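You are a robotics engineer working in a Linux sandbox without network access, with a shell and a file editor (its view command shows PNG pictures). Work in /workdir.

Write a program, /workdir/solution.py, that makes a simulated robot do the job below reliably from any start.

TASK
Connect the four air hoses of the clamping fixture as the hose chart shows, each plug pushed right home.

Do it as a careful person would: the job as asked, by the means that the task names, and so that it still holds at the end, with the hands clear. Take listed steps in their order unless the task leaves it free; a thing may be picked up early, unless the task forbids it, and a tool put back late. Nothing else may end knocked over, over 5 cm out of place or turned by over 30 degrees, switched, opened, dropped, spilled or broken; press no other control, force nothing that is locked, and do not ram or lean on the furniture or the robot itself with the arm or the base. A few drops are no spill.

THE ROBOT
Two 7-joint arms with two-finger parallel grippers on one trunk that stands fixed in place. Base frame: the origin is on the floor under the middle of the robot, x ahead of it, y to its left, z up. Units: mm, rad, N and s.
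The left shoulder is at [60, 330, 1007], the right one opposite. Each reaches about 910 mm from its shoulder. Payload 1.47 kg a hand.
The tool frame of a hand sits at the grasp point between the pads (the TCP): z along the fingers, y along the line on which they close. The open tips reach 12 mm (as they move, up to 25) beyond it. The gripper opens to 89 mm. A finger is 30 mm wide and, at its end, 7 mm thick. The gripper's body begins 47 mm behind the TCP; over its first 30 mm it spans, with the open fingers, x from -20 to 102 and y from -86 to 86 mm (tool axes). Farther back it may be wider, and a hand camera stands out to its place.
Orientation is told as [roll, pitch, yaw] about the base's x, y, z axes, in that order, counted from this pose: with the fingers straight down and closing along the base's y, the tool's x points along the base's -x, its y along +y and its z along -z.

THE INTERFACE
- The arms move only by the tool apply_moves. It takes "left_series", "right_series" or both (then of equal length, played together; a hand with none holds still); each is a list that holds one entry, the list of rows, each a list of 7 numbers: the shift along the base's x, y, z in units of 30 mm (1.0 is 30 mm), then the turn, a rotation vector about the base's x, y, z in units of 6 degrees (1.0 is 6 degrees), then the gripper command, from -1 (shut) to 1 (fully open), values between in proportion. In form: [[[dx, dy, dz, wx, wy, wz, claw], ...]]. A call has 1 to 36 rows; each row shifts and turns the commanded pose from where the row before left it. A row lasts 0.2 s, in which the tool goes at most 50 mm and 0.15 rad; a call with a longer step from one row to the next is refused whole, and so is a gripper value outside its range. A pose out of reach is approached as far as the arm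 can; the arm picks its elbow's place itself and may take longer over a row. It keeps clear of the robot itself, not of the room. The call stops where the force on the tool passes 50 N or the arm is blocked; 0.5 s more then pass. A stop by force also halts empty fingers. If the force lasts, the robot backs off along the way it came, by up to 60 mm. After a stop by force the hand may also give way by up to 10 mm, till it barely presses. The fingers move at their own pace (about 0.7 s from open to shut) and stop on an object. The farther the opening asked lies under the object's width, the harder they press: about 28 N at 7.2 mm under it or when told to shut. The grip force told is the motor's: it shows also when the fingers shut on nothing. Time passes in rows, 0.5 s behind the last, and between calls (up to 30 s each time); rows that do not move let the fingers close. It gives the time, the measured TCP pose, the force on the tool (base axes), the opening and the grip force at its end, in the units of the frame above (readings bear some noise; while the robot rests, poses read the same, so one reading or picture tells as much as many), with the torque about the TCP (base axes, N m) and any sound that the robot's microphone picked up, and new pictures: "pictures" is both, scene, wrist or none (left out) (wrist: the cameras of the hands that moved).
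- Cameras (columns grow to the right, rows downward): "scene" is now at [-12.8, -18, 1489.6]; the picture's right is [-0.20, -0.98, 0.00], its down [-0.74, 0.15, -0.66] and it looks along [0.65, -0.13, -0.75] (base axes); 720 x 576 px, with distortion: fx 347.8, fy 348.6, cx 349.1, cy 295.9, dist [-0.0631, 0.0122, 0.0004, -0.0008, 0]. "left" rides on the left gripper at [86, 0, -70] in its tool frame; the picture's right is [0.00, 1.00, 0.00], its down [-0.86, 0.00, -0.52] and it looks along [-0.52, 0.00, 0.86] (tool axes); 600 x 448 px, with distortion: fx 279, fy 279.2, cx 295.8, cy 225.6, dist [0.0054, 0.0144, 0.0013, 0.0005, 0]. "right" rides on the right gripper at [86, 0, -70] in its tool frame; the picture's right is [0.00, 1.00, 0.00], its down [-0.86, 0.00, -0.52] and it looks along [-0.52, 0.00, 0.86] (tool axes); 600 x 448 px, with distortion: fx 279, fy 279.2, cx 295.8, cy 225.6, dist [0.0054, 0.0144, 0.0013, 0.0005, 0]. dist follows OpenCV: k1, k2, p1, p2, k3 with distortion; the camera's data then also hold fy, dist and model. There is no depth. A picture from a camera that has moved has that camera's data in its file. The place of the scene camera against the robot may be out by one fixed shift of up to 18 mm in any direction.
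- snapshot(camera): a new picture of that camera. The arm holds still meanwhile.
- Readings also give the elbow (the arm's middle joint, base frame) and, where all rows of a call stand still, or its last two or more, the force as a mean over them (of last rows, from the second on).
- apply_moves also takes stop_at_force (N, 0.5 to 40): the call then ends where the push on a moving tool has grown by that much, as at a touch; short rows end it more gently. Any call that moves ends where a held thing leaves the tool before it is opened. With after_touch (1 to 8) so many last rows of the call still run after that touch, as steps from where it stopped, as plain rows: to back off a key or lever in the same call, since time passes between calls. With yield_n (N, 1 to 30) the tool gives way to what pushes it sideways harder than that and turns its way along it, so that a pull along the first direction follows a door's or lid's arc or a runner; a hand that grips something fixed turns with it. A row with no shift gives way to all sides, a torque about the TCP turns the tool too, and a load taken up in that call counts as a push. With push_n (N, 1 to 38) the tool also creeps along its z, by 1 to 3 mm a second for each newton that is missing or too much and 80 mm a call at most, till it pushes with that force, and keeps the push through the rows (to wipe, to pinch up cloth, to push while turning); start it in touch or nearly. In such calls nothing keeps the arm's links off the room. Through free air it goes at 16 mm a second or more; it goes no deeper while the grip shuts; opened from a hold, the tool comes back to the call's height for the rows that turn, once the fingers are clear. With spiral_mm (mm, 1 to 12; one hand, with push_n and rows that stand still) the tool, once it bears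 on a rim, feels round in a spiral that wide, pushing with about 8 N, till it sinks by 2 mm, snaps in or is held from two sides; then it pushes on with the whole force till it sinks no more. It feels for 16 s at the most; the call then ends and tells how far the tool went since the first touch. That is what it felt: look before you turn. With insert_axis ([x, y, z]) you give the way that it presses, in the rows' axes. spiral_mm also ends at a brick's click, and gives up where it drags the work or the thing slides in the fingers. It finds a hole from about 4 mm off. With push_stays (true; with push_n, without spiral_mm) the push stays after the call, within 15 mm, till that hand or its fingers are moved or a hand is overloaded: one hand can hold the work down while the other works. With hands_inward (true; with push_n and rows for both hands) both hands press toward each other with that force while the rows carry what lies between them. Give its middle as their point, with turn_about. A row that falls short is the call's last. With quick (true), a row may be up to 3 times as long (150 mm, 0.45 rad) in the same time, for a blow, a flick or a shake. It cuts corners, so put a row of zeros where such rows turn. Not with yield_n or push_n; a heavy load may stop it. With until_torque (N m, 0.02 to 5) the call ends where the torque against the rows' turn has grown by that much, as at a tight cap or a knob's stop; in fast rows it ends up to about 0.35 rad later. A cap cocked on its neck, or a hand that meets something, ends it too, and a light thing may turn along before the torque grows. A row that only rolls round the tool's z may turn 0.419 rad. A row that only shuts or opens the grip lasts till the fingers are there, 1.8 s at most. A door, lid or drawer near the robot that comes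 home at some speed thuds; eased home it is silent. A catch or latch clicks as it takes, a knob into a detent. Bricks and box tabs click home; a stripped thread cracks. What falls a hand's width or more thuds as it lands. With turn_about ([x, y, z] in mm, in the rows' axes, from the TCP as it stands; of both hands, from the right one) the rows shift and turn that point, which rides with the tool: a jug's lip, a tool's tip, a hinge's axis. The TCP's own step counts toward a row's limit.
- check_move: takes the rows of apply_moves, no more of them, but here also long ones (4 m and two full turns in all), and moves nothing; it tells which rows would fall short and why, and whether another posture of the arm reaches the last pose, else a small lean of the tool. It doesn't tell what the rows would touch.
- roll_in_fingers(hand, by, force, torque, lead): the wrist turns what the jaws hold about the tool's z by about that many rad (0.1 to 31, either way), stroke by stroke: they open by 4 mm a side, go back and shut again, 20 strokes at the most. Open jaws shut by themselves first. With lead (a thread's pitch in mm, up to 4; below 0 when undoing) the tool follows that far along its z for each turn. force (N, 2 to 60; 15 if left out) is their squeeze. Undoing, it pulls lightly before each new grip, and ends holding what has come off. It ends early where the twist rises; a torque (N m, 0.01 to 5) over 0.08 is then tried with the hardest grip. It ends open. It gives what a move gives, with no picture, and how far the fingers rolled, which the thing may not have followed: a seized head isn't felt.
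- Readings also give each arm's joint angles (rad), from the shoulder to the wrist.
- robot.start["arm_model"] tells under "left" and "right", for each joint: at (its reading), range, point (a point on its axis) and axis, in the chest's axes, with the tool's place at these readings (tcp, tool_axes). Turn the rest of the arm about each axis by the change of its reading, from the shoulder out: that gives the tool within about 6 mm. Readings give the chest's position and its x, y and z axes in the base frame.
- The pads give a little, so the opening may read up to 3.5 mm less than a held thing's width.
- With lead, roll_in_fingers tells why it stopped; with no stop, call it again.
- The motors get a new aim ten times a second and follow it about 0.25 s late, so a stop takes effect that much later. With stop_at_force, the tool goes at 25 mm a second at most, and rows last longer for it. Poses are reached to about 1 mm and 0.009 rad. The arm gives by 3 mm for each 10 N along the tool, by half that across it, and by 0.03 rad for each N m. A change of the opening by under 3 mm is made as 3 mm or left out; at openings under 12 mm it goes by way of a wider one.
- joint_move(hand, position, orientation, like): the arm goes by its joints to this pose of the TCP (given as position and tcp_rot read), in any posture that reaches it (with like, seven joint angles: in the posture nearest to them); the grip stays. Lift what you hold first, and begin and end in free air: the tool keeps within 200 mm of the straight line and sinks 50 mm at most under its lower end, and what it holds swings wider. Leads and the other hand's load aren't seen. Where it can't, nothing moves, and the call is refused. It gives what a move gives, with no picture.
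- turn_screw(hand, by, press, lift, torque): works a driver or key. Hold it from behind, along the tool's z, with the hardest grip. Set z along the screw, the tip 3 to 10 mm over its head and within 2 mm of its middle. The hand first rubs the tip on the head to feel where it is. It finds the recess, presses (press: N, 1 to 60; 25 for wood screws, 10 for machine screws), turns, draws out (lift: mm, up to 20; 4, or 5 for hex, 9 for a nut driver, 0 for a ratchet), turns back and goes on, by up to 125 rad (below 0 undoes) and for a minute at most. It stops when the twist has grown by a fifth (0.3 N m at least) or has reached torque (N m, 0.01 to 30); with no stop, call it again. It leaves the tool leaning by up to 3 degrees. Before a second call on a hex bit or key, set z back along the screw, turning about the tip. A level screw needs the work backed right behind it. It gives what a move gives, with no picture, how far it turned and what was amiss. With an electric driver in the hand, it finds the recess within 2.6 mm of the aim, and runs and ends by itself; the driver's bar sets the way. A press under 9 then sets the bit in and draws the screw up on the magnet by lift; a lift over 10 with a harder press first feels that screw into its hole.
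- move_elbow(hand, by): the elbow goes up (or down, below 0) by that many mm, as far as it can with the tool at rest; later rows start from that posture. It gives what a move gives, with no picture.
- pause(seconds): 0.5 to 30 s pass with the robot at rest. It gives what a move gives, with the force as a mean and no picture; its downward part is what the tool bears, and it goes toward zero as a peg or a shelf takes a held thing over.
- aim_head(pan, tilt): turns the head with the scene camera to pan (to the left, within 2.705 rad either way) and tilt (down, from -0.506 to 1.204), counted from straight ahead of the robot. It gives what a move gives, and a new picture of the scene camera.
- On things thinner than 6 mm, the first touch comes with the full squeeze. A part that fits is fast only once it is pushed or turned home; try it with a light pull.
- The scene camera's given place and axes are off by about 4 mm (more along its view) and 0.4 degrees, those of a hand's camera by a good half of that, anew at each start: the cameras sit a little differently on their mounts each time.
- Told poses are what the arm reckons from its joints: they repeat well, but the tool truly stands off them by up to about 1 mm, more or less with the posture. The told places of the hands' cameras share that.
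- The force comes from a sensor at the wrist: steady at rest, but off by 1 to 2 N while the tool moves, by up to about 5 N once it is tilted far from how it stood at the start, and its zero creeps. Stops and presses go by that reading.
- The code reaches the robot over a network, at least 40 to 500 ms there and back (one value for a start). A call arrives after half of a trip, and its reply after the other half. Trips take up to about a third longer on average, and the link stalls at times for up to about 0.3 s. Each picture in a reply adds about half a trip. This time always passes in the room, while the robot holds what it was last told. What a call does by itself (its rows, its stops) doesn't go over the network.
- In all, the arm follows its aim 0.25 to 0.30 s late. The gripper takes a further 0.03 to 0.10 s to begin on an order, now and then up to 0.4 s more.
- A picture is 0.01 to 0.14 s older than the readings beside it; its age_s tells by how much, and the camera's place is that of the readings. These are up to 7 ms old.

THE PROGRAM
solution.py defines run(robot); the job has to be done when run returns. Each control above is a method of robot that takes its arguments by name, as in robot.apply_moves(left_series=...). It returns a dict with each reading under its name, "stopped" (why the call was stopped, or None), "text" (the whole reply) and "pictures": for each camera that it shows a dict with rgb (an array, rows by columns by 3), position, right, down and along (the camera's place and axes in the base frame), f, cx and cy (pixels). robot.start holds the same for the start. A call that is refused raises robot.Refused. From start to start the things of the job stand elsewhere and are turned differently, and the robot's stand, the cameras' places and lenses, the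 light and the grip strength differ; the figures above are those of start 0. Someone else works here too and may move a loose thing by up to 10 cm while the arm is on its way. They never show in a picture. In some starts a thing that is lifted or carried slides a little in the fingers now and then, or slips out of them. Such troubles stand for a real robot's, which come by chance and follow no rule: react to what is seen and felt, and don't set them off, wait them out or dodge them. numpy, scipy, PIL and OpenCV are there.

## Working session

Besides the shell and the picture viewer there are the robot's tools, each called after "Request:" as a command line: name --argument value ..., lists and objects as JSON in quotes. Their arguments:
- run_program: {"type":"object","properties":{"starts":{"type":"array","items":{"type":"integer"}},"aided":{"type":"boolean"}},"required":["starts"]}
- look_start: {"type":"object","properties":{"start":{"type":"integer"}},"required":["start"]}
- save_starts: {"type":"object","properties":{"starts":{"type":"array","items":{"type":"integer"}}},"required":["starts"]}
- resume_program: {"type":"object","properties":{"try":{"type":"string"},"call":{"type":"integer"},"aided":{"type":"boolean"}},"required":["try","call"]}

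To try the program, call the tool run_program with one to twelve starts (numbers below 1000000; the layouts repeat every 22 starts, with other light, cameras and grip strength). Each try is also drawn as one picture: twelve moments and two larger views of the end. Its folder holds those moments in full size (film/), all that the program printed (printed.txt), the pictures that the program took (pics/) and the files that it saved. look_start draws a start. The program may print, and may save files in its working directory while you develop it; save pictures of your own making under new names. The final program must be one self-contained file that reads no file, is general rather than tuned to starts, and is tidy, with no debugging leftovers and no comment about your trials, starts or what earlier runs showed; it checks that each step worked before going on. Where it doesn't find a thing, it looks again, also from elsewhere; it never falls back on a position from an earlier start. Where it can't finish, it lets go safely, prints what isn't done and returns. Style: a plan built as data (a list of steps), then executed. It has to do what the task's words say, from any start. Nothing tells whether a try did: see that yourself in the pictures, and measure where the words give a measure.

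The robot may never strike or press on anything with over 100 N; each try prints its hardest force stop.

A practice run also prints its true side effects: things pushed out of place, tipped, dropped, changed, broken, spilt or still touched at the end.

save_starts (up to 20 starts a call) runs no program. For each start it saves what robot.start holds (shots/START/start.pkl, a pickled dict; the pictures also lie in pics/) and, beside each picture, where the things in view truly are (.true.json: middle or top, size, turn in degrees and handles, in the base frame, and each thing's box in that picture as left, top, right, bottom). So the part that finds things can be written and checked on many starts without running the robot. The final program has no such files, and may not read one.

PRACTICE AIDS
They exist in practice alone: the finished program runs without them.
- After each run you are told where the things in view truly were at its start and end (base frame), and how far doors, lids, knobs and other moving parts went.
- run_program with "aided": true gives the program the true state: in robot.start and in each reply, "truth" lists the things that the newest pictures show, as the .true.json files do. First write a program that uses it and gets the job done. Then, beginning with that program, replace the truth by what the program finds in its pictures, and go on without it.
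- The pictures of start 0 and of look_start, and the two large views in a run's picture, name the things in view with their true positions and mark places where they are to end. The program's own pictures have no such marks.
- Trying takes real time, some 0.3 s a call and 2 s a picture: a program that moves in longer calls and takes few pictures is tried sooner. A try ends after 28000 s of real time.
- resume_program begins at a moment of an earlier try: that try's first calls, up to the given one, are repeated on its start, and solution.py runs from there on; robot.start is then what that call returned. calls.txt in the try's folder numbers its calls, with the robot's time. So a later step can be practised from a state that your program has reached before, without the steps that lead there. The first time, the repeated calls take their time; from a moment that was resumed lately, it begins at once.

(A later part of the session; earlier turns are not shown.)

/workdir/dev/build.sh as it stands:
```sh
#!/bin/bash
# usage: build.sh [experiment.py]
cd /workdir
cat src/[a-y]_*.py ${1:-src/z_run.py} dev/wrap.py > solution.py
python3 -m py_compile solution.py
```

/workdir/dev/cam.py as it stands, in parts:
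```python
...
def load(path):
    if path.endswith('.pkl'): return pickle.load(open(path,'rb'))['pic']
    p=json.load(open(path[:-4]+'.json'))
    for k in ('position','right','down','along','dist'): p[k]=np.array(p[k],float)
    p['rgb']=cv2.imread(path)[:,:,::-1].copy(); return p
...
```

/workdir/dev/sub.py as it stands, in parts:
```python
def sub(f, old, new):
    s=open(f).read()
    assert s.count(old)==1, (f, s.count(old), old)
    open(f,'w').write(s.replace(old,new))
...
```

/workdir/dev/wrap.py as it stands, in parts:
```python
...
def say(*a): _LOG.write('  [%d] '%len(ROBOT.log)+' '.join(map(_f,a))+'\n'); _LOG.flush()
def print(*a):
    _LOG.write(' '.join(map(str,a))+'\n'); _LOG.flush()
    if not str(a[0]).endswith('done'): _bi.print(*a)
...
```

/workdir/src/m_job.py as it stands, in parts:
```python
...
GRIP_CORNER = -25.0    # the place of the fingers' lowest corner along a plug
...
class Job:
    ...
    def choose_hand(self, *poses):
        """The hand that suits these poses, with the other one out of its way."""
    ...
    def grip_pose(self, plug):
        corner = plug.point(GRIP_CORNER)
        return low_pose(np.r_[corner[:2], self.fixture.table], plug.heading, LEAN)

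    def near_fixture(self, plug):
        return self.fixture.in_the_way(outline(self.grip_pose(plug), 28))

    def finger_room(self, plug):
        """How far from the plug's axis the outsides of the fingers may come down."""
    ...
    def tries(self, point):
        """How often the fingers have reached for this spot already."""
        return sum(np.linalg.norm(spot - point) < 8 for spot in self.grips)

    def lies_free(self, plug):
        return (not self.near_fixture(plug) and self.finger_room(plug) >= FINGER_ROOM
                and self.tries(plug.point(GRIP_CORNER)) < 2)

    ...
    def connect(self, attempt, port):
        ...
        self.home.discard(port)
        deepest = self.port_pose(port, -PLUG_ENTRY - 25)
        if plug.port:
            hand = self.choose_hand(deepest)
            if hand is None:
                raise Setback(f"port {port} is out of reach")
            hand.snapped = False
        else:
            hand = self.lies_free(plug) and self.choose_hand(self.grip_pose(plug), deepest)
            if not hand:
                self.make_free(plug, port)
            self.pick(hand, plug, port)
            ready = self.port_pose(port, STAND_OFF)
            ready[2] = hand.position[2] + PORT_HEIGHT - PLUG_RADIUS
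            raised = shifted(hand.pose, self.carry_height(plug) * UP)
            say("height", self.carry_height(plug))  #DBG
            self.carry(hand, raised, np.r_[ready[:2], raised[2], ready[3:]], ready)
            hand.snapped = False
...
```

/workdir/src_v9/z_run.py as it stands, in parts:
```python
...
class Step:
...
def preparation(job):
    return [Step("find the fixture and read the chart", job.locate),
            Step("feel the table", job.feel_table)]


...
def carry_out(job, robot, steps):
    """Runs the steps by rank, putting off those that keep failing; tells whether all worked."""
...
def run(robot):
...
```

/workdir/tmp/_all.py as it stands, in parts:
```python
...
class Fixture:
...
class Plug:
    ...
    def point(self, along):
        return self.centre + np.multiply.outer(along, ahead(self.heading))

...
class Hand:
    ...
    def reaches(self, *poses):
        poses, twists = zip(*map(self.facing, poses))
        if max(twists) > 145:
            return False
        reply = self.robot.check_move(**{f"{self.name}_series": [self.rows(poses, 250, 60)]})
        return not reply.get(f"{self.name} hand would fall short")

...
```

```bash
cd /workdir && grep -n snapshot runs/040_start164/calls.txt | awk '{print $1}' | cut -d: -f1 | tr '\n' ' ' ; echo; python3 - <<'E'
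import os
p=sorted(f for f in os.listdir('runs/040_start164/pics') if f.endswith('png') and not f.startswith('000'))
p.sort(key=lambda f:int(f.split('_')[0]))
c=[l.split() for l in open('runs/040_start164/calls.txt')]
s=[x for x in c if x[-1]=='snapshot']
for a,b in list(zip(p,s))[68:90]: print(a,b)
E
sed -n 295,312p src/m_job.py; cat dev/wrap.py
```

```text
2 3 8 15 16 18 19 37 38 40 41 45 53 75 77 78 82 96 97 101 115 116 120 134 135 139 147 168 170 171 175 184 205 207 208 212 226 227 231 245 246 250 264 265 269 283 284 288 297 317 319 320 332 333 337 345 370 372 373 385 399 400 404 412 432 434 435 447 461 462 470 484 485 493 507 508 512 520 542 544 545 557 571 572 588 603 604 626 640 641 653 668 669 681 696 697 699 700 702 703 715 730 731 743 758 759 771 785 786 798 813 814 826 840 841 853 868 869 881 891 892 900 915 916 918 919 
512_left.png ['461', '966.9', 's', 'snapshot']
513_right.png ['462', '967.2', 's', 'snapshot']
521_right.png ['470', '983.5', 's', 'snapshot']
536_left.png ['484', '1010.6', 's', 'snapshot']
537_right.png ['485', '1011.0', 's', 'snapshot']
545_right.png ['493', '1026.8', 's', 'snapshot']
559_left.png ['507', '1054.0', 's', 'snapshot']
560_right.png ['508', '1054.4', 's', 'snapshot']
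565_left.png ['512', '1065.2', 's', 'snapshot']
573_left.png ['520', '1083.0', 's', 'snapshot']
596_left.png ['542', '1118.0', 's', 'snapshot']
598_left.png ['544', '1120.9', 's', 'snapshot']
599_right.png ['545', '1121.3', 's', 'snapshot']
611_right.png ['557', '1144.2', 's', 'snapshot']
625_left.png ['571', '1172.9', 's', 'snapshot']
626_right.png ['572', '1173.3', 's', 'snapshot']
643_right.png ['588', '1196.9', 's', 'snapshot']
658_left.png ['603', '1228.3', 's', 'snapshot']
659_right.png ['604', '1228.7', 's', 'snapshot']
682_right.png ['626', '1257.2', 's', 'snapshot']
696_left.png ['640', '1285.3', 's', 'snapshot']
697_right.png ['641', '1285.7', 's', 'snapshot']
        if not allowed.any():
            raise Setback("no room to lay the plug down")
        best = np.where(allowed, worth, -np.inf).argmax()
        say("place", fixture.local(centres[best])[:2], headings[best], fars[best], worth[best])  #DBG
        return replace(plug, centre=centres[best], heading=headings[best])

    def relay(self, wanted, port):
        """Pinches a plug, or a handier one that crowds it, and lays it where it has room."""
        holds = [(crowding + 8 * (plug is not wanted), plug, hold)
                 for plug in self.plugs if not plug.port and plug.distance(wanted) < 45
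                 for crowding, *hold in self.find_holds(plug)]
        for _, plug, hold in sorted(holds, key=lambda hold: hold[0])[:6]:
            laid = self.find_place(plug, port)
            if hand := self.choose_hand(self.pinch_pose(plug, *hold), self.pinch_pose(laid, *hold)):
                break
        else:
            raise Setback("the plug is out of reach")
        say("relay", hand.name, hold, plug is wanted)  #DBG


# ---- development logging only
import pickle as _pk, traceback as _tb, builtins as _bi
np.set_printoptions(suppress=True,precision=1,linewidth=200)
_LOG=open('dbg.txt','w')
def _f(a): return '%.2f'%a if isinstance(a,float) else str(a)
def say(*a): _LOG.write('  [%d] '%len(ROBOT.log)+' '.join(map(_f,a))+'\n'); _LOG.flush()
def print(*a):
    _LOG.write(' '.join(map(str,a))+'\n'); _LOG.flush()
    if not str(a[0]).endswith('done'): _bi.print(*a)
_N=[0]
def _save(tag,im):
    cv2.imwrite('%03d_%s.png'%(len(ROBOT.log),tag),im)
def _bgr(a): return np.clip(np.nan_to_num(a),0,255).astype(np.uint8)[:,:,::-1].copy()
def note_survey(job,views,plugs):
    f,s=job.fixture,1.8
    g=views[0].plane(4,span(-310,50,s)[::-1],span(-540,540,s)[::-1])
    a,b=[v.picture.sample(v.picture.rgb,g) for v in views]
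    w=np.zeros(a.shape[:2],bool); w[:,:a.shape[1]//2]=True
    im=_bgr(np.where(w[...,None],a,b))
    def px(p): q=f.local(p); return (int(round((540-q[1])/s)),int(round((50-q[0])/s)))
    for i,p in enumerate(plugs):
        if p.other is not None and plugs.index(p.other)>i:
            cv2.polylines(im,[np.array([px(q) for q in p.hose])],False,[(0,0,255),(0,130,0),(255,0,255),(0,0,0),(255,255,255)][sum(1 for k,q in enumerate(plugs[:i]) if q.other is not None and plugs.index(q.other)>k)%5],1)
        cv2.arrowedLine(im,px(p.point(-22)),px(p.point(22)),(0,255,0) if p.other else (0,0,255),1,tipLength=.2)
    cv2.putText(im,str(len(ROBOT.log)),(4,16),0,.5,(0,255,0),1)
    _save('survey',im)
    def nm(p): return (p.port or '(%d,%d,%d)'%(*f.local(p.centre)[:2],p.heading))+':%d'%(p.match*100)
    say('survey',' | '.join('%s %s-%s c%d'%(p.colour[0],nm(p),nm(p.other) if p.other else '?',getattr(p,'cost',-1)) for i,p in enumerate(plugs) if p.other is None or plugs.index(p.other)>i))
    _pk.dump((f.middle,f.heading,[np.median(h.camera_errors,axis=0) for h in job.hands]),open('fixture.pkl','wb'))
def _true(p):
    T=[t for t in ROBOT.truth or [] if 'plug' in t['name']]
    return min(T,key=lambda t:np.linalg.norm(np.array(t['centre'])-p)) if T else None
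def note_pick(job,plug,seen,room):
    t=_true(seen.centre); R=np.array([ahead(seen.heading),ahead(seen.heading+90),UP])
    say('hover',job.fixture.local(seen.centre)[:2],seen.heading,'m',seen.match,'vs survey',R@(seen.centre-plug.centre),'room',room,*(('true-seen',R@(t['centre']-seen.centre),t['tilt']) if t else ()))
def note_held(job,hand,held,match,slide,side):
    t=_true(held)
    say('held',hand.name,'slide',slide,'side',side,'m',match,'gap',hand.gap,*(('true-seen',t['centre']-held,'z',t['centre'][2],t['tilt']) if t else ()))
def true_tip(job,hand,port=None):
    t=_true(job.fixture.port(port) if port else hand.position+[20,0,-20])
    return (t['centre'],t['tilt']) if t else ''
def note_press(job,reached,force,lead,hand):
    say('     press',reached,force,lead,true_tip(job,hand),'SNAP' if hand.snapped else '',hand.stopped or '')
class _Proxy:
    def __init__(s, r):
        s._r=r; s.start=r.start; s.Refused=r.Refused; s.log=[]; s.truth=r.start.get('truth')
    def __getattr__(s, name):
        f=getattr(s._r,name)
        def call(**kw):
            rep=f(**kw)
            if rep.get('truth'): s.truth=rep['truth']
            s.log.append((name,kw,{k:v for k,v in rep.items() if k not in('pictures','text')}))
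            if rep.get('heard') and 'snap' not in str(rep['heard']): say('HEARD',rep['heard'])
            if rep.get('stopped') and 'stop_at_force' not in kw: say('STOPPED',rep['stopped'])
            return rep
        return call
_run=run
def run(robot):
    global ROBOT
    ROBOT=p=_Proxy(robot)
    try: _run(p)
    except Exception: print(_tb.format_exc())
    finally: _pk.dump(p.log,open('log.pkl','wb'))
```

```bash
cd /workdir && python3 - <<'E'
exec(open('/workdir/dev/sub.py').read())
sub(h,'''        return not reply.get(f"{self.name} hand would fall short")''','''        say("reach", self.name, np.array(poses)[:, :4].tolist(), str(reply.get("text"))[:400]) if reply.get(f"{self.name} hand would fall short") else 0  #DBG
        return not reply.get(f"{self.name} hand would fall short")''')
sub(h,'''        if max(twists) > 145:
''','''        if max(twists) > 145:
            say("twist", self.name, np.array(twists), np.array(poses)[:, :4])  #DBG
''')
sub(m,'''            hand = self.lies_free(plug) and self.choose_hand(self.grip_pose(plug), deepest)
''','''            say("free?", self.near_fixture(plug), self.finger_room(plug), self.tries(plug.point(GRIP_CORNER)))  #DBG
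            hand = self.lies_free(plug) and self.choose_hand(self.grip_pose(plug), deepest)
''')
E
cat > tmp/exp164.py <<'E'
exec(open('/dev/null').read()) if False else None
E
python3 - <<'E'
z=open('/workdir/src/z_run.py').read()
z=z[:z.index('def run(robot):')]+'''def run(robot):
    job = Job(robot)
    all(carry_out(job, robot, [step]) for step in preparation(job))
    carry_out(job, robot, [Step("D", job.connect, ("D",), attempts=3)])
    carry_out(job, robot, [Step("take the hands clear", job.withdraw)])
'''
open('/workdir/tmp/exp164.py','w').write(z)
E
dev/build.sh tmp/exp164.py; sed -n 284,297p src/m_job.py
```

```text
        trail = bodies[0] - plug.hose[15]
        slack = np.linalg.norm(plug.hose[0] - plug.hose[15]) - np.linalg.norm(trail, axis=1)
        askew = wrap(headings - np.degrees(np.arctan2(trail[:, 1], trail[:, 0])))
        worth = (np.minimum(room.reshape(depths.shape).min(axis=0), 30) - fars / 15
                 - np.maximum(slack, 0) / 4 - np.abs(askew) / 12
                 - np.maximum(np.abs(wrap(headings - fixture.heading)) - 110, 0)
                 - np.maximum(np.abs(sides[0] - PORTS[port]) - 220, 0) / 10
                 - np.maximum(TABLE_EDGE + 55 - depths.min(axis=0), 0) / 6)
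        allowed = np.all((depths > TABLE_EDGE + 22) & (depths < -82) & (np.abs(sides) < 500), axis=0)
        if plug.other.port:
            allowed &= np.linalg.norm(bodies[0] - plug.hose[-1], axis=1) < HOSE_LENGTH - 60
        if not allowed.any():
            raise Setback("no room to lay the plug down")
        best = np.where(allowed, worth, -np.inf).argmax()
```

Request:
resume_program --try "runs/040_start164" --call 435

```text
start 164: the program ran to its end; ended at 944 s after 13 calls; force stops 0; side effects: none; picture: runs/041_start164/film.png
truly, at the start (base frame, mm): blue air hose middle [488.0, -79.0, 743.0]; blue hose plug middle [421.0, 131.0, 748.0], turned -162.0 degrees; blue hose plug middle [555.0, -288.0, 748.0], turned 18.0 degrees; yellow air hose middle [559.0, -37.0, 744.0]; yellow hose plug middle [511.0, 178.0, 748.0], turned 11.0 degrees; yellow hose plug middle [613.0, -250.0, 748.0], turned -157.0 degrees; blue air hose middle [467.0, -190.0, 743.0]; blue hose plug middle [439.0, 28.0, 748.0], turned -172.0 degrees; blue hose plug middle [496.0, -408.0, 748.0], turned 7.0 degrees; yellow air hose middle [597.0, -230.0, 743.0]; yellow hose plug middle [588.0, -11.0, 748.0], turned 2.0 degrees; yellow hose plug middle [605.0, -450.0, 748.0], turned -178.0 degrees
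truly, at the end (base frame, mm): blue air hose middle [514.0, -18.0, 766.0]; blue hose plug middle [625.0, 45.0, 787.0], turned -90.0 degrees; blue hose plug middle [625.0, -54.0, 787.0], turned 92.0 degrees; yellow air hose middle [507.0, -5.0, 758.0]; yellow hose plug middle [599.0, 123.0, 748.0], turned 115.0 degrees; yellow hose plug middle [625.0, -98.0, 787.0], turned 88.0 degrees; blue air hose middle [514.0, -212.0, 767.0]; blue hose plug middle [625.0, -142.0, 787.0], turned -90.0 degrees; blue hose plug middle [625.0, -285.0, 787.0], turned -90.0 degrees; yellow air hose middle [516.0, -312.0, 756.0]; yellow hose plug middle [625.0, -186.0, 787.0], turned -89.0 degrees; yellow hose plug middle [533.0, -515.0, 748.0], turned -157.0 degrees
find the fixture and read the chart: the fixture is not in view
find the fixture and read the chart: the fixture is not in view
find the fixture and read the chart: the fixture is not in view
find the fixture and read the chart: the fixture is not in view
Traceback (most recent call last):
  File "solution.py", line 1407, in run
    try: _run(p)
         ~~~~^^^
  File "solution.py", line 1343, in run
    carry_out(job, robot, [Step("D", job.connect, ("D",), attempts=3)])
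    ~~~~~~~~~^^^^^^^^^^^^^^^^^^^^^^^^^^^^^^^^^^^^^^^^^^^^^^^^^^^^^^^^^^
  File "solution.py", line 1326, in carry_out
    step.action(failures[step], *step.arguments)
    ~~~~~~~~~~~^^^^^^^^^^^^^^^^^^^^^^^^^^^^^^^^^
  File "solution.py", line 1231, in connect
    plug = self.fetch(port)
  File "solution.py", line 1070, in fetch
    known = [p for p in self.survey() if p.plain]
                        ~~~~~~~~~~~^^
  File "solution.py", line 758, in survey
    go({hand: np.r_[self.fixture.over_table(depth, hand.side * side, 360),
                    ^^^^^^^^^^^^^^^^^^^^^^^
AttributeError: 'NoneType' object has no attribute 'over_table'
```

```bash
cd /workdir && cat src/b_fixture.py && cat dev/tv.py && ls runs/*/fixture.pkl | tail -3
```

```text
# ------------------------------------------------------------------ the fixture and its chart

@dataclass
class Fixture:
    middle: np.ndarray
    heading: float

    @property
    def inward(self):
        return ahead(self.heading)

    @property
    def left(self):
        return ahead(self.heading + 90)

    @property
    def table(self):
        return self.middle[2] - PORT_HEIGHT

    def port(self, name):
        return self.middle + PORTS[name] * self.left

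    @property
    def axes(self):
        return level_axes(self.heading)

    def local(self, points):
        return (points - self.middle) @ self.axes.T

    def over_table(self, depth, side, height=0.0):
        return self.middle + np.array([depth, side, height - PORT_HEIGHT]) @ self.axes

    def in_the_way(self, points):
        """Whether any of the points lies in the fixture's blocks or in its valves."""
        depth, side, rise = self.local(points).T
        blocks, valves = (depth > -4) & (rise < 36), (depth > 8) & (rise < 64)
        return bool(np.any((blocks | valves) & (np.abs(side) < 390)))


@dataclass
class Marks:
    """Eight like marks on an upright face, spaced as the ports are."""
    scale: float
    layer: Callable
    pattern: Callable
    rises: tuple

    def places(self, pose):
        return pose[:3] + self.scale * np.outer(list(PORTS.values()), ahead(pose[3] + 90))

    def model(self, step):
        rise, side = span(*self.rises, step), span(-14, 14, step)
        return rise, side, self.pattern(side[None, :], rise[:, None]).astype(np.float32)

    def match(self, picture, place, heading, step=1.0):
        rise, side, model = self.model(step)
        face = grid(place, UP, rise, ahead(heading + 90), side)
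        return likeness(picture.sample(self.layer(picture), face), model)

    def sweep(self, pictures, depths, heights):
        """Sweeps upright planes through the room for the row's middle and heading."""
        sides, (rise, side, model) = span(-700, 700, 2), self.model(2.0)
        votes = []
        for depth in depths:
            plane = grid(depth * ahead(0), UP, heights, ahead(90), sides)
            views = [np.nan_to_num(p.sample(self.layer(p), plane)) for p in pictures]
            matches = [cv2.matchTemplate(view, model, cv2.TM_CCOEFF_NORMED) for view in views]
            votes.append(sum(ndimage.maximum_filter(np.clip(m, 0, 1) ** 2, 3) for m in matches))
        votes, best = np.array(votes), []
        for heading in span(-18, 18, 1):
            offsets = self.places(np.r_[0, 0, 0, heading])[:, :2] / [depths[1] - depths[0], 2]
            total = sum(np.roll(votes, (-i, -j), (0, 2)) for i, j in np.rint(offsets).astype(int))
            i, k, j = np.unravel_index(total.argmax(), total.shape)
            best.append((total[i, k, j], depths[i], sides[j] - side[0], heights[k] - rise[0], heading))
        return max(best)[1:]

    def fit(self, picture, guess):
        """The row's pose as one picture shows it, and which of the marks are seen there."""
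        def matches(pose):
            return np.array([self.match(picture, place, pose[3]) for place in self.places(pose)])

        pose, _ = climb(lambda pose: matches(pose).sum(), guess, [3, 3, 3, 0.7])
        return pose, matches(pose) > 0.5


def port_pattern(side, rise):
    """A port's dark hole, with the white label over it."""
    label = inside(side, -9, 9, 1.5) * inside(rise - LABEL_RISE, -8, 8, 1.5)
    letter = inside(side, -3.5, 3.5, 2) * inside(rise - LABEL_RISE, -5.5, 5.5, 2)
    return label - 0.6 * letter - 0.6 * inside(np.hypot(side, rise), -9, 4, 1.5)


def dot_pattern(side, rise):
    """A coloured dot of the chart, with the line that runs down from it."""
    return np.maximum(inside(np.hypot(side, rise), -9, 6, 3), inside(side, -2.5, 2.5, 3) * (rise < 0))


PORT_MARKS = Marks(1.0, lambda picture: picture.grey, port_pattern, (-10, 30))
LABEL_MARKS = replace(PORT_MARKS, rises=(10, 32))
CHART_DOTS = Marks(0.635, lambda picture: picture.colourful, dot_pattern, (-12, 16))


def find_fixture(pictures):
    """The fixture's place; each picture may be shifted by its camera's error."""
    guess = PORT_MARKS.sweep(pictures, span(520, 900, 4), span(700, 900, 2))
    poses, seen = map(np.array, zip(*(PORT_MARKS.fit(picture, guess) for picture in pictures)))
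    if seen.any(axis=0).sum() < len(PORTS) - 1 or seen.sum(axis=1).max() < 5:
        raise Setback("the fixture is not in view")
    pose = np.average(poses, axis=0, weights=np.maximum(seen.sum(axis=1) - 3, 0))
    return Fixture(pose[:3], pose[3])


def chart_lines(picture, pose, lean):
    """How clearly a sheet that leans so shows its faintest line, and its lines."""
    down = -np.cos(np.radians(lean)) * UP - np.sin(np.radians(lean)) * ahead(pose[3])
    sheet = grid(pose[:3], down, span(0, 120, 1), ahead(pose[3] + 90), span(-180, 180, 1))
    tint = np.nan_to_num(picture.sample(picture.tint, sheet))
    tint -= np.median(tint)
    inks = {"yellow": ndimage.maximum_filter(tint, 4), "blue": ndimage.maximum_filter(-tint, 4)}
    column = {name: 180 + round(CHART_DOTS.scale * side) for name, side in PORTS.items()}

    def joined(first, second):
        a, b = sorted((column[first], column[second]))
        return max((np.percentile(np.r_[ink[:row, a], ink[row, a:b], ink[:row, b]], 8), colour)
                   for colour, ink in inks.items() for row in range(14, 120, 2))

    lines = {pair: joined(*pair) for pair in product("1234", "ABCD")}
    pairs = max((list(zip("1234", ends)) for ends in permutations("ABCD")),
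                key=lambda pairs: min(lines[pair][0] for pair in pairs))
    others = max(clarity for pair, (clarity, _) in lines.items() if pair not in pairs)
    return min(lines[pair][0] for pair in pairs) - others, [(*pair, lines[pair][1]) for pair in pairs]


def read_chart(pictures, fixture):
    """The hoses that the chart shows, each as its valve port, its cylinder port and its colour."""
    depth, _, height = fixture.middle
    guess = CHART_DOTS.sweep(pictures, depth + span(120, 450, 6), height + span(60, 200, 2))
    fits = [(picture, *CHART_DOTS.fit(picture, guess)) for picture in pictures]
    say("chart", guess, [(pose, seen.sum(), max(chart_lines(picture, pose, lean)[0] for lean in span(0, 40, 5))) for picture, pose, seen in fits])  #DBG
    clarity, lines = max((chart_lines(picture, pose, lean) for picture, pose, seen in fits if seen.all()
                          for lean in span(0, 40, 5)), default=(0, None))
    if clarity < 0.05:
        raise Setback("the chart can't be read")
    return lines
"""top views of a tidy run: tv.py RUN face_x mid_y [first last]"""
import sys; sys.path.insert(0,'/workdir/dev')
from lib import *
import os
D='runs/'+sys.argv[1]; f=S.Fixture(np.array([float(sys.argv[2]),float(sys.argv[3]),787.]),0.)
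lo,hi=map(int,sys.argv[4:6]) if len(sys.argv)>4 else (0,9999)
fs=sorted(glob.glob(D+'/pics/*.png'),key=lambda x:int(os.path.basename(x).split('_')[0]))
ims=[]
for a,b in zip(fs,fs[1:]):
    k=int(os.path.basename(a).split('_')[0])
    if not(lo<=k<=hi and 'left' in a and 'right' in b): continue
    pa,pb=PP(a),PP(b)
    if min(pa.position[2],pb.position[2])<1150 or k<5: continue
    s=1.6; g=S.grid(f.middle-[0,0,43],f.inward,S.span(-290,20,s)[::-1],f.left,S.span(-float(os.environ.get("R",480)),float(os.environ.get("L",480)),s)[::-1])
    x,y=pa.sample(pa.rgb,g),pb.sample(pb.rgb,g); w=np.zeros(x.shape[:2],bool); w[:,:x.shape[1]//2]=True
    im=bgr(np.where(w[...,None],x,y)); cv2.putText(im,str(k),(4,16),0,.5,(0,255,0),1); ims.append(im)
while len(ims)%3: ims.append(ims[0]*0)
cv2.imwrite('tmp/m.png',np.vstack([np.hstack(ims[i:i+3]) for i in range(0,len(ims),3)]))
runs/036_start98/fixture.pkl
runs/038_start127/fixture.pkl
runs/039_start127/fixture.pkl
```

```bash
cd /workdir && cat dev/lib.py | head -40; python3 - <<'E'
z=open('/workdir/src/z_run.py').read()
z=z[:z.index('def run(robot):')]+'''def run(robot):
    job = Job(robot)
    job.fixture = Fixture(np.array([633.0, -120.0, 787.0]), 0.0)
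    job.chart = [("1","B","blue"),("2","A","yellow"),("3","C","blue"),("4","D","yellow")]
    carry_out(job, robot, [Step("D", job.connect, ("D",), attempts=3)])
    carry_out(job, robot, [Step("take the hands clear", job.withdraw)])
'''
open('/workdir/tmp/exp164.py','w').write(z)
E
grep -n "PORTS *=" -A2 src/a_geo.py; grep -n "PLUG_" src/a_geo.py
```

```text
import glob,pickle,sys,types,numpy as np,cv2
sys.path.insert(0,'/workdir/dev')
from mont import mont
def source(): return ''.join(open(f).read() for f in sorted(glob.glob('/workdir/src/[a-y]_*.py')))
S=types.ModuleType('S'); sys.modules['S']=S
open('/workdir/tmp/_all.py','w').write(source())
S.say=lambda *a: None
exec(compile(source(),'/workdir/tmp/_all.py','exec'),S.__dict__)
def pk(f): return pickle.load(open(f,'rb'))
def P(f): return S.Picture(pk(f)['pic'])
import json,cam
def PP(f): return S.Picture(cam.load(f))
def bgr(a): return np.clip(np.nan_to_num(a),0,255).astype(np.uint8)[:,:,::-1].copy()
np.set_printoptions(suppress=True,precision=2,linewidth=160)
def draw(views,plugs,f,s=2.0):
    g=S.grid(f.middle-[0,0,43],f.inward,S.span(-330,40,s)[::-1],f.left,S.span(-540,540,s)[::-1])
    a,b=[v.picture.sample(v.picture.rgb,g) for v in (views[0],views[-1])]
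    w=np.zeros(a.shape[:2],bool); w[:,:a.shape[1]//2]=True; w=(w&np.isfinite(a[...,0]))|~np.isfinite(b[...,0])
    im=bgr(np.where(w[...,None],a,b))
    def px(p): q=f.local(p); return (int(round((540-q[1])/s)),int(round((40-q[0])/s)))
    for i,p in enumerate(plugs):
        if p.hose is not None and plugs.index(p.other)>i:
            cv2.polylines(im,[np.array([px(q) for q in p.hose])],False,[(0,0,255),(0,130,0),(255,0,255),(0,0,0),(255,255,255)][sum(1 for k,q in enumerate(plugs[:i]) if q.other is not None and plugs.index(q.other)>k)%5],1)
        cv2.arrowedLine(im,px(p.point(-22)),px(p.point(22)),(0,255,0) if p.other else (0,0,255),1,tipLength=.2)
        cv2.putText(im,'%s%d/%d'%(p.port+':' if p.port else '',p.match*100,getattr(p,'cost',-1)),px(p.centre+[-22,20,0]),0,.35,(255,255,255),1)
    return im
18:PORTS = {"A": 262.0, "B": 166.0, "1": 66.0, "2": 22.0,
19-         "3": -22.0, "4": -66.0, "C": -166.0, "D": -262.0}
20-PORT_HEIGHT = 47.2
```

```bash
cd /workdir && grep -n "^PLUG_\|^HOSE\|^TABLE" src/*.py; dev/build.sh tmp/exp164.py
```

```text
src/a_geo.py:22:TABLE_EDGE = -262.0  # the depth of the table's near edge
src/d_hoses.py:5:PLUG_RADIUS, PLUG_TIP, PLUG_SHOULDER, PLUG_REAR = 8.0, 22.0, 8.0, -22.0
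src/d_hoses.py:7:HOSE_RADIUS, HOSE_LENGTH, HOSE_STEP = 3.0, 400.0, 6.0
src/d_hoses.py:60:PLUG_PATTERNS = {colour: plug_pattern(colour, *np.mgrid[-38:21, -12:13]) for colour in COLOURS}
src/m_job.py:9:PLUG_ENTRY = PLUG_TIP - PLUG_SHOULDER
```

Request:
resume_program --try "runs/040_start164" --call 435

```text
start 164: the program ran to its end; ended at 1064 s after 82 calls; force stops 0; side effects: none; picture: runs/042_start164/film.png
truly, at the start (base frame, mm): blue air hose middle [488.0, -79.0, 743.0]; blue hose plug middle [421.0, 131.0, 748.0], turned -162.0 degrees; blue hose plug middle [555.0, -288.0, 748.0], turned 18.0 degrees; yellow air hose middle [559.0, -37.0, 744.0]; yellow hose plug middle [511.0, 178.0, 748.0], turned 11.0 degrees; yellow hose plug middle [613.0, -250.0, 748.0], turned -157.0 degrees; blue air hose middle [467.0, -190.0, 743.0]; blue hose plug middle [439.0, 28.0, 748.0], turned -172.0 degrees; blue hose plug middle [496.0, -408.0, 748.0], turned 7.0 degrees; yellow air hose middle [597.0, -230.0, 743.0]; yellow hose plug middle [588.0, -11.0, 748.0], turned 2.0 degrees; yellow hose plug middle [605.0, -450.0, 748.0], turned -178.0 degrees
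truly, at the end (base frame, mm): blue air hose middle [514.0, -18.0, 766.0]; blue hose plug middle [625.0, 45.0, 787.0], turned -90.0 degrees; blue hose plug middle [625.0, -54.0, 787.0], turned 92.0 degrees; yellow air hose middle [507.0, -5.0, 758.0]; yellow hose plug middle [599.0, 123.0, 748.0], turned 115.0 degrees; yellow hose plug middle [625.0, -98.0, 787.0], turned 88.0 degrees; blue air hose middle [514.0, -212.0, 767.0]; blue hose plug middle [625.0, -142.0, 787.0], turned -90.0 degrees; blue hose plug middle [625.0, -285.0, 787.0], turned -90.0 degrees; yellow air hose middle [516.0, -312.0, 756.0]; yellow hose plug middle [625.0, -186.0, 787.0], turned -89.0 degrees; yellow hose plug middle [510.0, -521.0, 748.0], turned -174.0 degrees
D: the plug had to be laid free first
D: the plug had to be laid free first
D: the plug had to be laid free first
```

```bash
cd /workdir; cut -c1-700 runs/042_start164/dbg.txt
```

```text
  [2] cam left [-1.5 -1.2 -0.2] 1.00
  [3] cam right [-1.6 -0.  -0.2] 0.93
  [3] survey b B:98-1:96 c52 | b C:98-3:95 c55 | y 2:88-(-32,243,24):93 c42 | y 4:91-(-102,-392,-67):93 c47
  [3] free? False 99.00 0
  [5] reach right [[523.1693954505413, -494.7616424014769, 883.6105561936898, -67.42234969587139], [523.1693954505413, -494.7616424014769, 768.6105561936898, -67.42234969587139], [630.4764816999817, -382.0, 807.8105561936899, -8.881784197001252e-16]] right hand would fall short: row 2, 3 (row 2: joint 6, 7 at its end (1 is at the shoulder); short by 6.0 mm and 0.035 rad; another posture of the arm reaches the last pose)
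  [7] reach left [[523.1693954505413, -494.7616424014769, 883.6105561936898, -67.42234969587139], [523.1693954505413, -494.7616424014769, 768.6105561936898, -67.42234969587139], [630.4764816999817, -382.0, 807.8105561936899, -7.105427357601002e-15]] left hand would fall short: row 4, 5, 6, 7 (row 4: the arm is stretched; short by 170.0 mm and 0.192 rad; no clear posture reaches the last pose from here)
  [7] place [-132.3 -392.8] -97.42 30.00 23.86
  [9] reach right [[527.9776145966741, -506.3253588998027, 880.0, -67.42234969587138], [527.9776145966741, -506.3253588998027, 765.0, -67.42234969587138], [501.56943769277717, -505.8475333297187, 765.0, -97.42234969587139]] right hand would fall short: row 2, 3, 4 (row 2: joint 6, 7 at its end (1 is at the shoulder); short by 15.0 mm and 0.087 rad; another posture of the arm reaches the last pose)
  [11] reach left [[527.9776145966741, -506.3253588998027, 880.0, -67.42234969587138], [527.9776145966741, -506.3253588998027, 765.0, -67.42234969587138], [501.56943769277717, -505.8475333297187, 765.0, -97.42234969587139]] left hand would fall short: row 3, 4, 5, 6 (row 3: the arm is stretched; short by 11.0 mm and 0.017 rad; no clear posture reaches the last pose from here)
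  [11] place [-132.3 -392.8] -97.42 30.00 23.86
  [13] relay right [-7, 180] True
  [15] cam right [-2.3 -1.1 -0.9] 1.00
  [15] hover [-101.  -395.1] -67.49 m 0.96 vs survey [2.6 0.4 0. ] room 99.00
  [19] touch -0.30
  [21] pinch 15.50
D: the plug had to be laid free first
  [29] cam left [-1.5 -1.3 -0.7] 1.00
  [30] cam right [-1.5 -0.5 -0.3] 0.95
  [30] survey b B:98-1:96 c75 | b 3:95-C:98 c77 | y 2:88-(-32,243,24):92 c63 | y (-133,-395,-90):93-4:92 c66
  [30] free? False 99.00 0
  [32] reach right [[499.55481994827903, -496.2897411384363, 883.6105561936898, -90.69612265677324], [499.55481994827903, -496.2897411384363, 768.6105561936898, -90.69612265677324], [630.4764816999817, -382.0, 807.8105561936899, -8.881784197001252e-16]] right hand would fall short: row 2, 3, 4 (row 2: joint 6, 7 at its end (1 is at the shoulder); short by 70.0 mm and 0.384 rad; another posture of the arm reaches the last pose)
  [34] reach left [[499.55481994827903, -496.2897411384363, 883.6105561936898, -90.69612265677324], [499.55481994827903, -496.2897411384363, 768.6105561936898, -90.69612265677324], [630.4764816999817, -382.0, 807.8105561936899, -7.105427357601002e-15]] left hand would fall short: row 4, 5, 6, 7 (row 4: the arm is stretched; short by 163.0 mm and 0.262 rad; no clear posture reaches the last pose from here)
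  [34] place [-103.7 -395.8] -60.70 30.00 26.59
  [36] relay right [-7, 180] True
  [38] cam right [-1.9 -0.9 -0.2] 1.00
  [38] hover [-132.1 -397.5] -90.47 m 0.96 vs survey [1.7 1.6 0. ] room 99.00
  [42] touch 2.80
  [44] pinch 15.50
D: the plug had to be laid free first
  [52] cam left [-1.6 -0.8  0.1] 1.00
  [53] cam right [-2.2 -0.5 -0.8] 0.92
  [53] survey b C:98-3:95 c77 | b 1:96-B:98 c75 | y (-33,243,24):92-2:88 c63 | y 4:91-(-127,-395,-83):93 c64
  [53] free? False 99.00 0
  [55] reach right [[503.777688498661, -496.3106071555274, 883.6105561936898, -83.8760616196289], [503.777688498661, -496.3106071555274, 768.6105561936898, -83.8760616196289], [630.4764816999817, -382.0, 807.8105561936899, -8.881784197001252e-16]] right hand would fall short: row 2, 3, 4 (row 2: joint 6, 7 at its end (1 is at the shoulder); short by 51.0 mm and 0.262 rad; another posture of the arm reaches the last pose)
  [57] reach left [[503.777688498661, -496.3106071555274, 883.6105561936898, -83.8760616196289], [503.777688498661, -496.3106071555274, 768.6105561936898, -83.8760616196289], [630.4764816999817, -382.0, 807.8105561936899, -7.105427357601002e-15]] left hand would fall short: row 4, 5, 6, 7 (row 4: the arm is stretched; short by 162.0 mm and 0.244 rad; no clear posture reaches the last pose from here)
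  [57] place [ -98.9 -406. ] -83.88 30.00 26.62
  [59] reach right [[504.1535756690683, -499.8140183568691, 880.0, -83.8760616196289], [504.1535756690683, -499.8140183568691, 765.0, -83.8760616196289], [532.3443542926454, -510.0746226566392, 765.0, -83.8760616196289]] right hand would fall short: row 2, 3, 4 (row 2: joint 6, 7 at its end (1 is at the shoulder); short by 34.0 mm and 0.262 rad; another posture of the arm reaches the last pose)
  [61] reach left [[504.1535756690683, -499.8140183568691, 880.0, -83.87606161962891], [504.1535756690683, -499.8140183568691, 765.0, -83.87606161962891], [532.3443542926454, -510.0746226566392, 765.0, -83.8760616196289]] left hand would fall short: row 4, 5, 6 (row 4: the arm is stretched; short by 241.0 mm and 0.367 rad; no clear posture reaches the last pose from here)
  [61] place [ -98.9 -406. ] -83.88 30.00 26.62
  [63] reach right [[506.073806668662, -517.711300634025, 880.0, -83.8760616196289], [506.073806668662, -517.711300634025, 765.0, -83.8760616196289], [534.2645852922392, -527.971904933795, 765.0, -83.8760616196289]] right hand would fall short: row 2, 3, 4 (row 2: joint 6, 7 at its end (1 is at the shoulder); short by 35.0 mm and 0.244 rad; another posture of the arm reaches the last pose)
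  [65] reach left [[506.073806668662, -517.711300634025, 880.0, -83.8760616196289], [506.073806668662, -517.711300634025, 765.0, -83.8760616196289], [534.2645852922392, -527.971904933795, 765.0, -83.87606161962891]] left hand would fall short: row 4, 5, 6, 7 (row 4: the arm is stretched; short by 57.0 mm and 0.07 rad; no clear posture reaches the last pose from here)
  [65] place [ -98.9 -406. ] -83.88 30.00 26.62
  [67] relay right [-16, 180] True
  [69] hover [-125.7 -398.1] -84.13 m 0.96 vs survey [2.5 1.2 0. ] room 99.00
  [73] touch 2.90
  [75] pinch 15.50
D: the plug had to be laid free first
take the hands clear: done
```

```bash
cd /workdir && python3 - <<'E'
import pickle,numpy as np,glob
np.set_printoptions(suppress=True,precision=2,linewidth=200)
st=pickle.load(open(sorted(glob.glob('shots/*/start.pkl'))[0],'rb'))
for s in ('left','right'):
    am=st['arm_model'][s]
    J=am['joints'] if isinstance(am,dict) and 'joints' in am else am
    print(s,[j['range'] for j in J] if isinstance(J,list) else am)
L=pickle.load(open('runs/042_start164/log.pkl','rb'))
for i,(n,kw,r) in enumerate(L[:32]):
    if 'right_joint angles' in r: print(i+1,n,np.array(r['right_position']),np.array(r['right_tcp_rot']),np.array(r['right_joint angles']),np.array(r['right_elbow']))
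print('--- 036_start98')
L=pickle.load(open('runs/036_start98/log.pkl','rb'))
last=None
for i,(n,kw,r) in enumerate(L):
    if 'right_joint angles' in r and np.linalg.norm(np.array(r['right_position'])-[400,-470,1050])<3:
        q=np.array(r['right_joint angles'])
        if last is None or np.abs(q-last).max()>0.1: print(i+1,n,q,np.array(r['right_elbow'])); last=q
E
```

```text
left {'at': [0.4873, 0.011, 0.09198, 1.56678, -0.00227, 1.56451, -2.56127], 'range': [[-3.05433, 3.05433], [-2.02458, 2.05949], [-3.05433, 3.05433], [-0.05236, 3.15905], [-3.05433, 3.05433], [-1.65806, 3.10669], [-3.05433, 3.05433]], 'point': [[60.0, 330.0, 0.0], [60.0, 330.0, 0.0], [62.8, 328.5, 293.0], [106.8, 299.8, 292.4], [393.9, 112.0, 367.5], [393.9, 112.0, 367.5], [457.5, 70.6, 270.5]], 'axis': [[0.0, 0.0, -1.0], [0.4682, 0.8836, 0.0], [-0.0097, 0.0051, -0.9999], [0.5474, 0.8369, -0.001], [-0.8368, 0.5474, 0.0069], [0.5474, 0.8369, 0.0012], [-0.0001, -0.0014, 1.0]], 'slides': [False, False, False, False, False, False, False], 'tcp': [457.5, 70.8, 120.7], 'tool_axes': [[-1.0, -0.001, -0.0001], [-0.001, 1.0, 0.0014], [0.0001, 0.0014, -1.0]]}
right {'at': [1.28858, -0.77196, -0.70721, 2.15321, -0.47124, 1.61809, -2.42863], 'range': [[-3.05433, 3.05433], [-2.02458, 2.05949], [-3.05433, 3.05433], [-0.05236, 3.15905], [-3.05433, 3.05433], [-1.65806, 3.10669], [-3.05433, 3.05433]], 'point': [[60.0, -330.0, 0.0], [60.0, -330.0, 0.0], [3.1, -526.3, 209.9], [43.8, -508.3, 237.8], [322.8, -313.0, 323.5], [322.8, -313.0, 323.5], [380.3, -263.2, 226.6]], 'axis': [[0.0, 0.0, 1.0], [-0.9604, 0.2785, 0.0], [-0.1943, -0.67, 0.7165], [-0.6004, 0.6588, 0.4532], [0.7547, 0.6543, 0.0487], [-0.655, 0.7556, -0.0003], [0.0012, 0.0007, -1.0]], 'slides': [False, False, False, False, False, False, False], 'tcp':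 [380.5, -263.1, 76.8], 'tool_axes': [[-1.0, -0.0013, -0.0012], [-0.0013, 1.0, 0.0007], [0.0012, 0.0007, -1.0]]}
1 apply_moves [ 413.7 -320.2 1099.3] [-0.    0.35  3.14] [ 1.47  0.73 -2.21  1.93 -2.32 -1.45  2.33] [ 119.1 -163.1 1245.8]
4 apply_moves [ 413.9 -320.1 1099.3] [0.   0.35 3.14] [ 1.47  0.73 -2.21  1.93 -2.32 -1.45  2.33] [ 120.2 -162.1 1246.1]
6 apply_moves [ 400.  -469.7 1050.2] [-0.    0.35 -3.14] [ 1.2   0.42 -2.09  1.98 -2.46 -1.22  2.05] [ 136.9 -258.  1285. ]
8 apply_moves [ 400.1 -469.9 1049.7] [0.   0.35 3.14] [ 1.2   0.42 -2.09  1.98 -2.46 -1.21  2.06] [ 137.8 -256.9 1285. ]
10 apply_moves [ 400.1 -469.9 1049.7] [0.   0.35 3.14] [ 1.2   0.42 -2.09  1.98 -2.46 -1.21  2.06] [ 137.8 -256.9 1285. ]
12 apply_moves [ 400.1 -469.9 1049.7] [0.   0.35 3.14] [ 1.2   0.42 -2.09  1.98 -2.46 -1.21  2.06] [ 137.8 -256.9 1285. ]
14 apply_moves [ 526.  -549.7  912.4] [ 0.01  0.35 -1.51] [-0.58  1.1   0.01  0.59 -2.86 -1.66  0.94] [ 299.  -485.1 1093. ]
16 apply_moves [ 526.2 -549.1  912.2] [ 0.01  0.35 -1.51] [-0.57  1.1   0.01  0.59 -2.86 -1.66  0.94] [ 298.9 -484.1 1093. ]
17 apply_moves [ 529.3 -508.8  880.1] [-0.    0.   -1.18] [-0.17  0.75 -0.36  1.26 -2.88 -1.18  0.64] [ 289. -388. 1189.]
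18 apply_moves [ 529.4 -508.1  791.3] [ 0.01 -0.   -1.18] [-0.1   0.87 -0.47  1.37 -2.72 -1.    0.52] [ 309.9 -378.9 1161. ]
19 apply_moves [ 529.6 -508.6  764.7] [-0.    0.   -1.18] [-0.11  0.92 -0.47  1.36 -2.69 -0.97  0.51] [ 317.  -382.2 1147.9]
20 apply_moves [ 529.2 -508.3  765.9] [ 0.   -0.   -1.17] [-0.11  0.91 -0.46  1.38 -2.69 -0.96  0.5 ] [ 315.9 -381.  1150.9]
21 apply_moves [ 529.3 -508.4  765.5] [ 0.   -0.   -1.18] [-0.11  0.91 -0.47  1.37 -2.69 -0.96  0.5 ] [ 315.9 -381.2 1150. ]
22 apply_moves [ 501.3 -505.2  800. ] [ 0.   -0.01 -1.7 ] [ 0.02  0.8  -0.64  1.55 -2.6  -0.98  0.92] [ 298.8 -357.  1182. ]
23 apply_moves [ 501.4 -505.8  766. ] [ 0.   0.  -1.7] [-0.01  0.85 -0.61  1.55 -2.56 -0.92  0.88] [ 307.9 -363.1 1167.9]
24 apply_moves [ 501.4 -505.8  766.1] [ 0.   0.  -1.7] [-0.01  0.85 -0.61  1.55 -2.56 -0.92  0.88] [ 307.9 -363.1 1167.9]
25 apply_moves [ 501.1 -505.5  784.4] [ 0.   0.  -1.7] [ 0.    0.82 -0.63  1.55 -2.58 -0.95  0.89] [ 303.9 -360.2 1175. ]
26 apply_moves [ 501.2 -505.8  784.5] [ 0.   0.  -1.7] [ 0.    0.82 -0.63  1.55 -2.58 -0.96  0.89] [ 303.9 -360.2 1175. ]
27 apply_moves [ 501.3 -506.2  885.2] [ 0.   0.  -1.7] [ 0.04  0.7  -0.7   1.46 -2.67 -1.16  0.96] [ 280.1 -354.9 1206.1]
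28 apply_moves [ 413.3 -319.5 1099.1] [-0.01  0.35 -3.14] [ 1.62  0.61 -2.22  1.92 -2.44 -1.35  2.44] [  96.1 -187.1 1265.1]
31 apply_moves [ 413.1 -319.7 1099.3] [-0.01  0.35 -3.14] [ 1.61  0.61 -2.22  1.91 -2.44 -1.35  2.44] [  96.  -187.  1265.9]
--- 036_start98
5 apply_moves [ 0.03 -0.69 -0.41  2.47 -0.17  0.99 -0.26] [ -89.9 -355.9 1263. ]
211 apply_moves [-0.31 -0.64 -0.13  2.47  0.08  0.99 -0.46] [ -70.1 -296.1 1273. ]
304 apply_moves [ 0.71 -1.06 -0.8   2.41 -0.75  1.28  0.23] [ -94.9 -514.  1182.1]
431 apply_moves [-0.18 -0.65 -0.23  2.47 -0.01  0.99 -0.38] [ -78.1 -317.2 1271.1]
```

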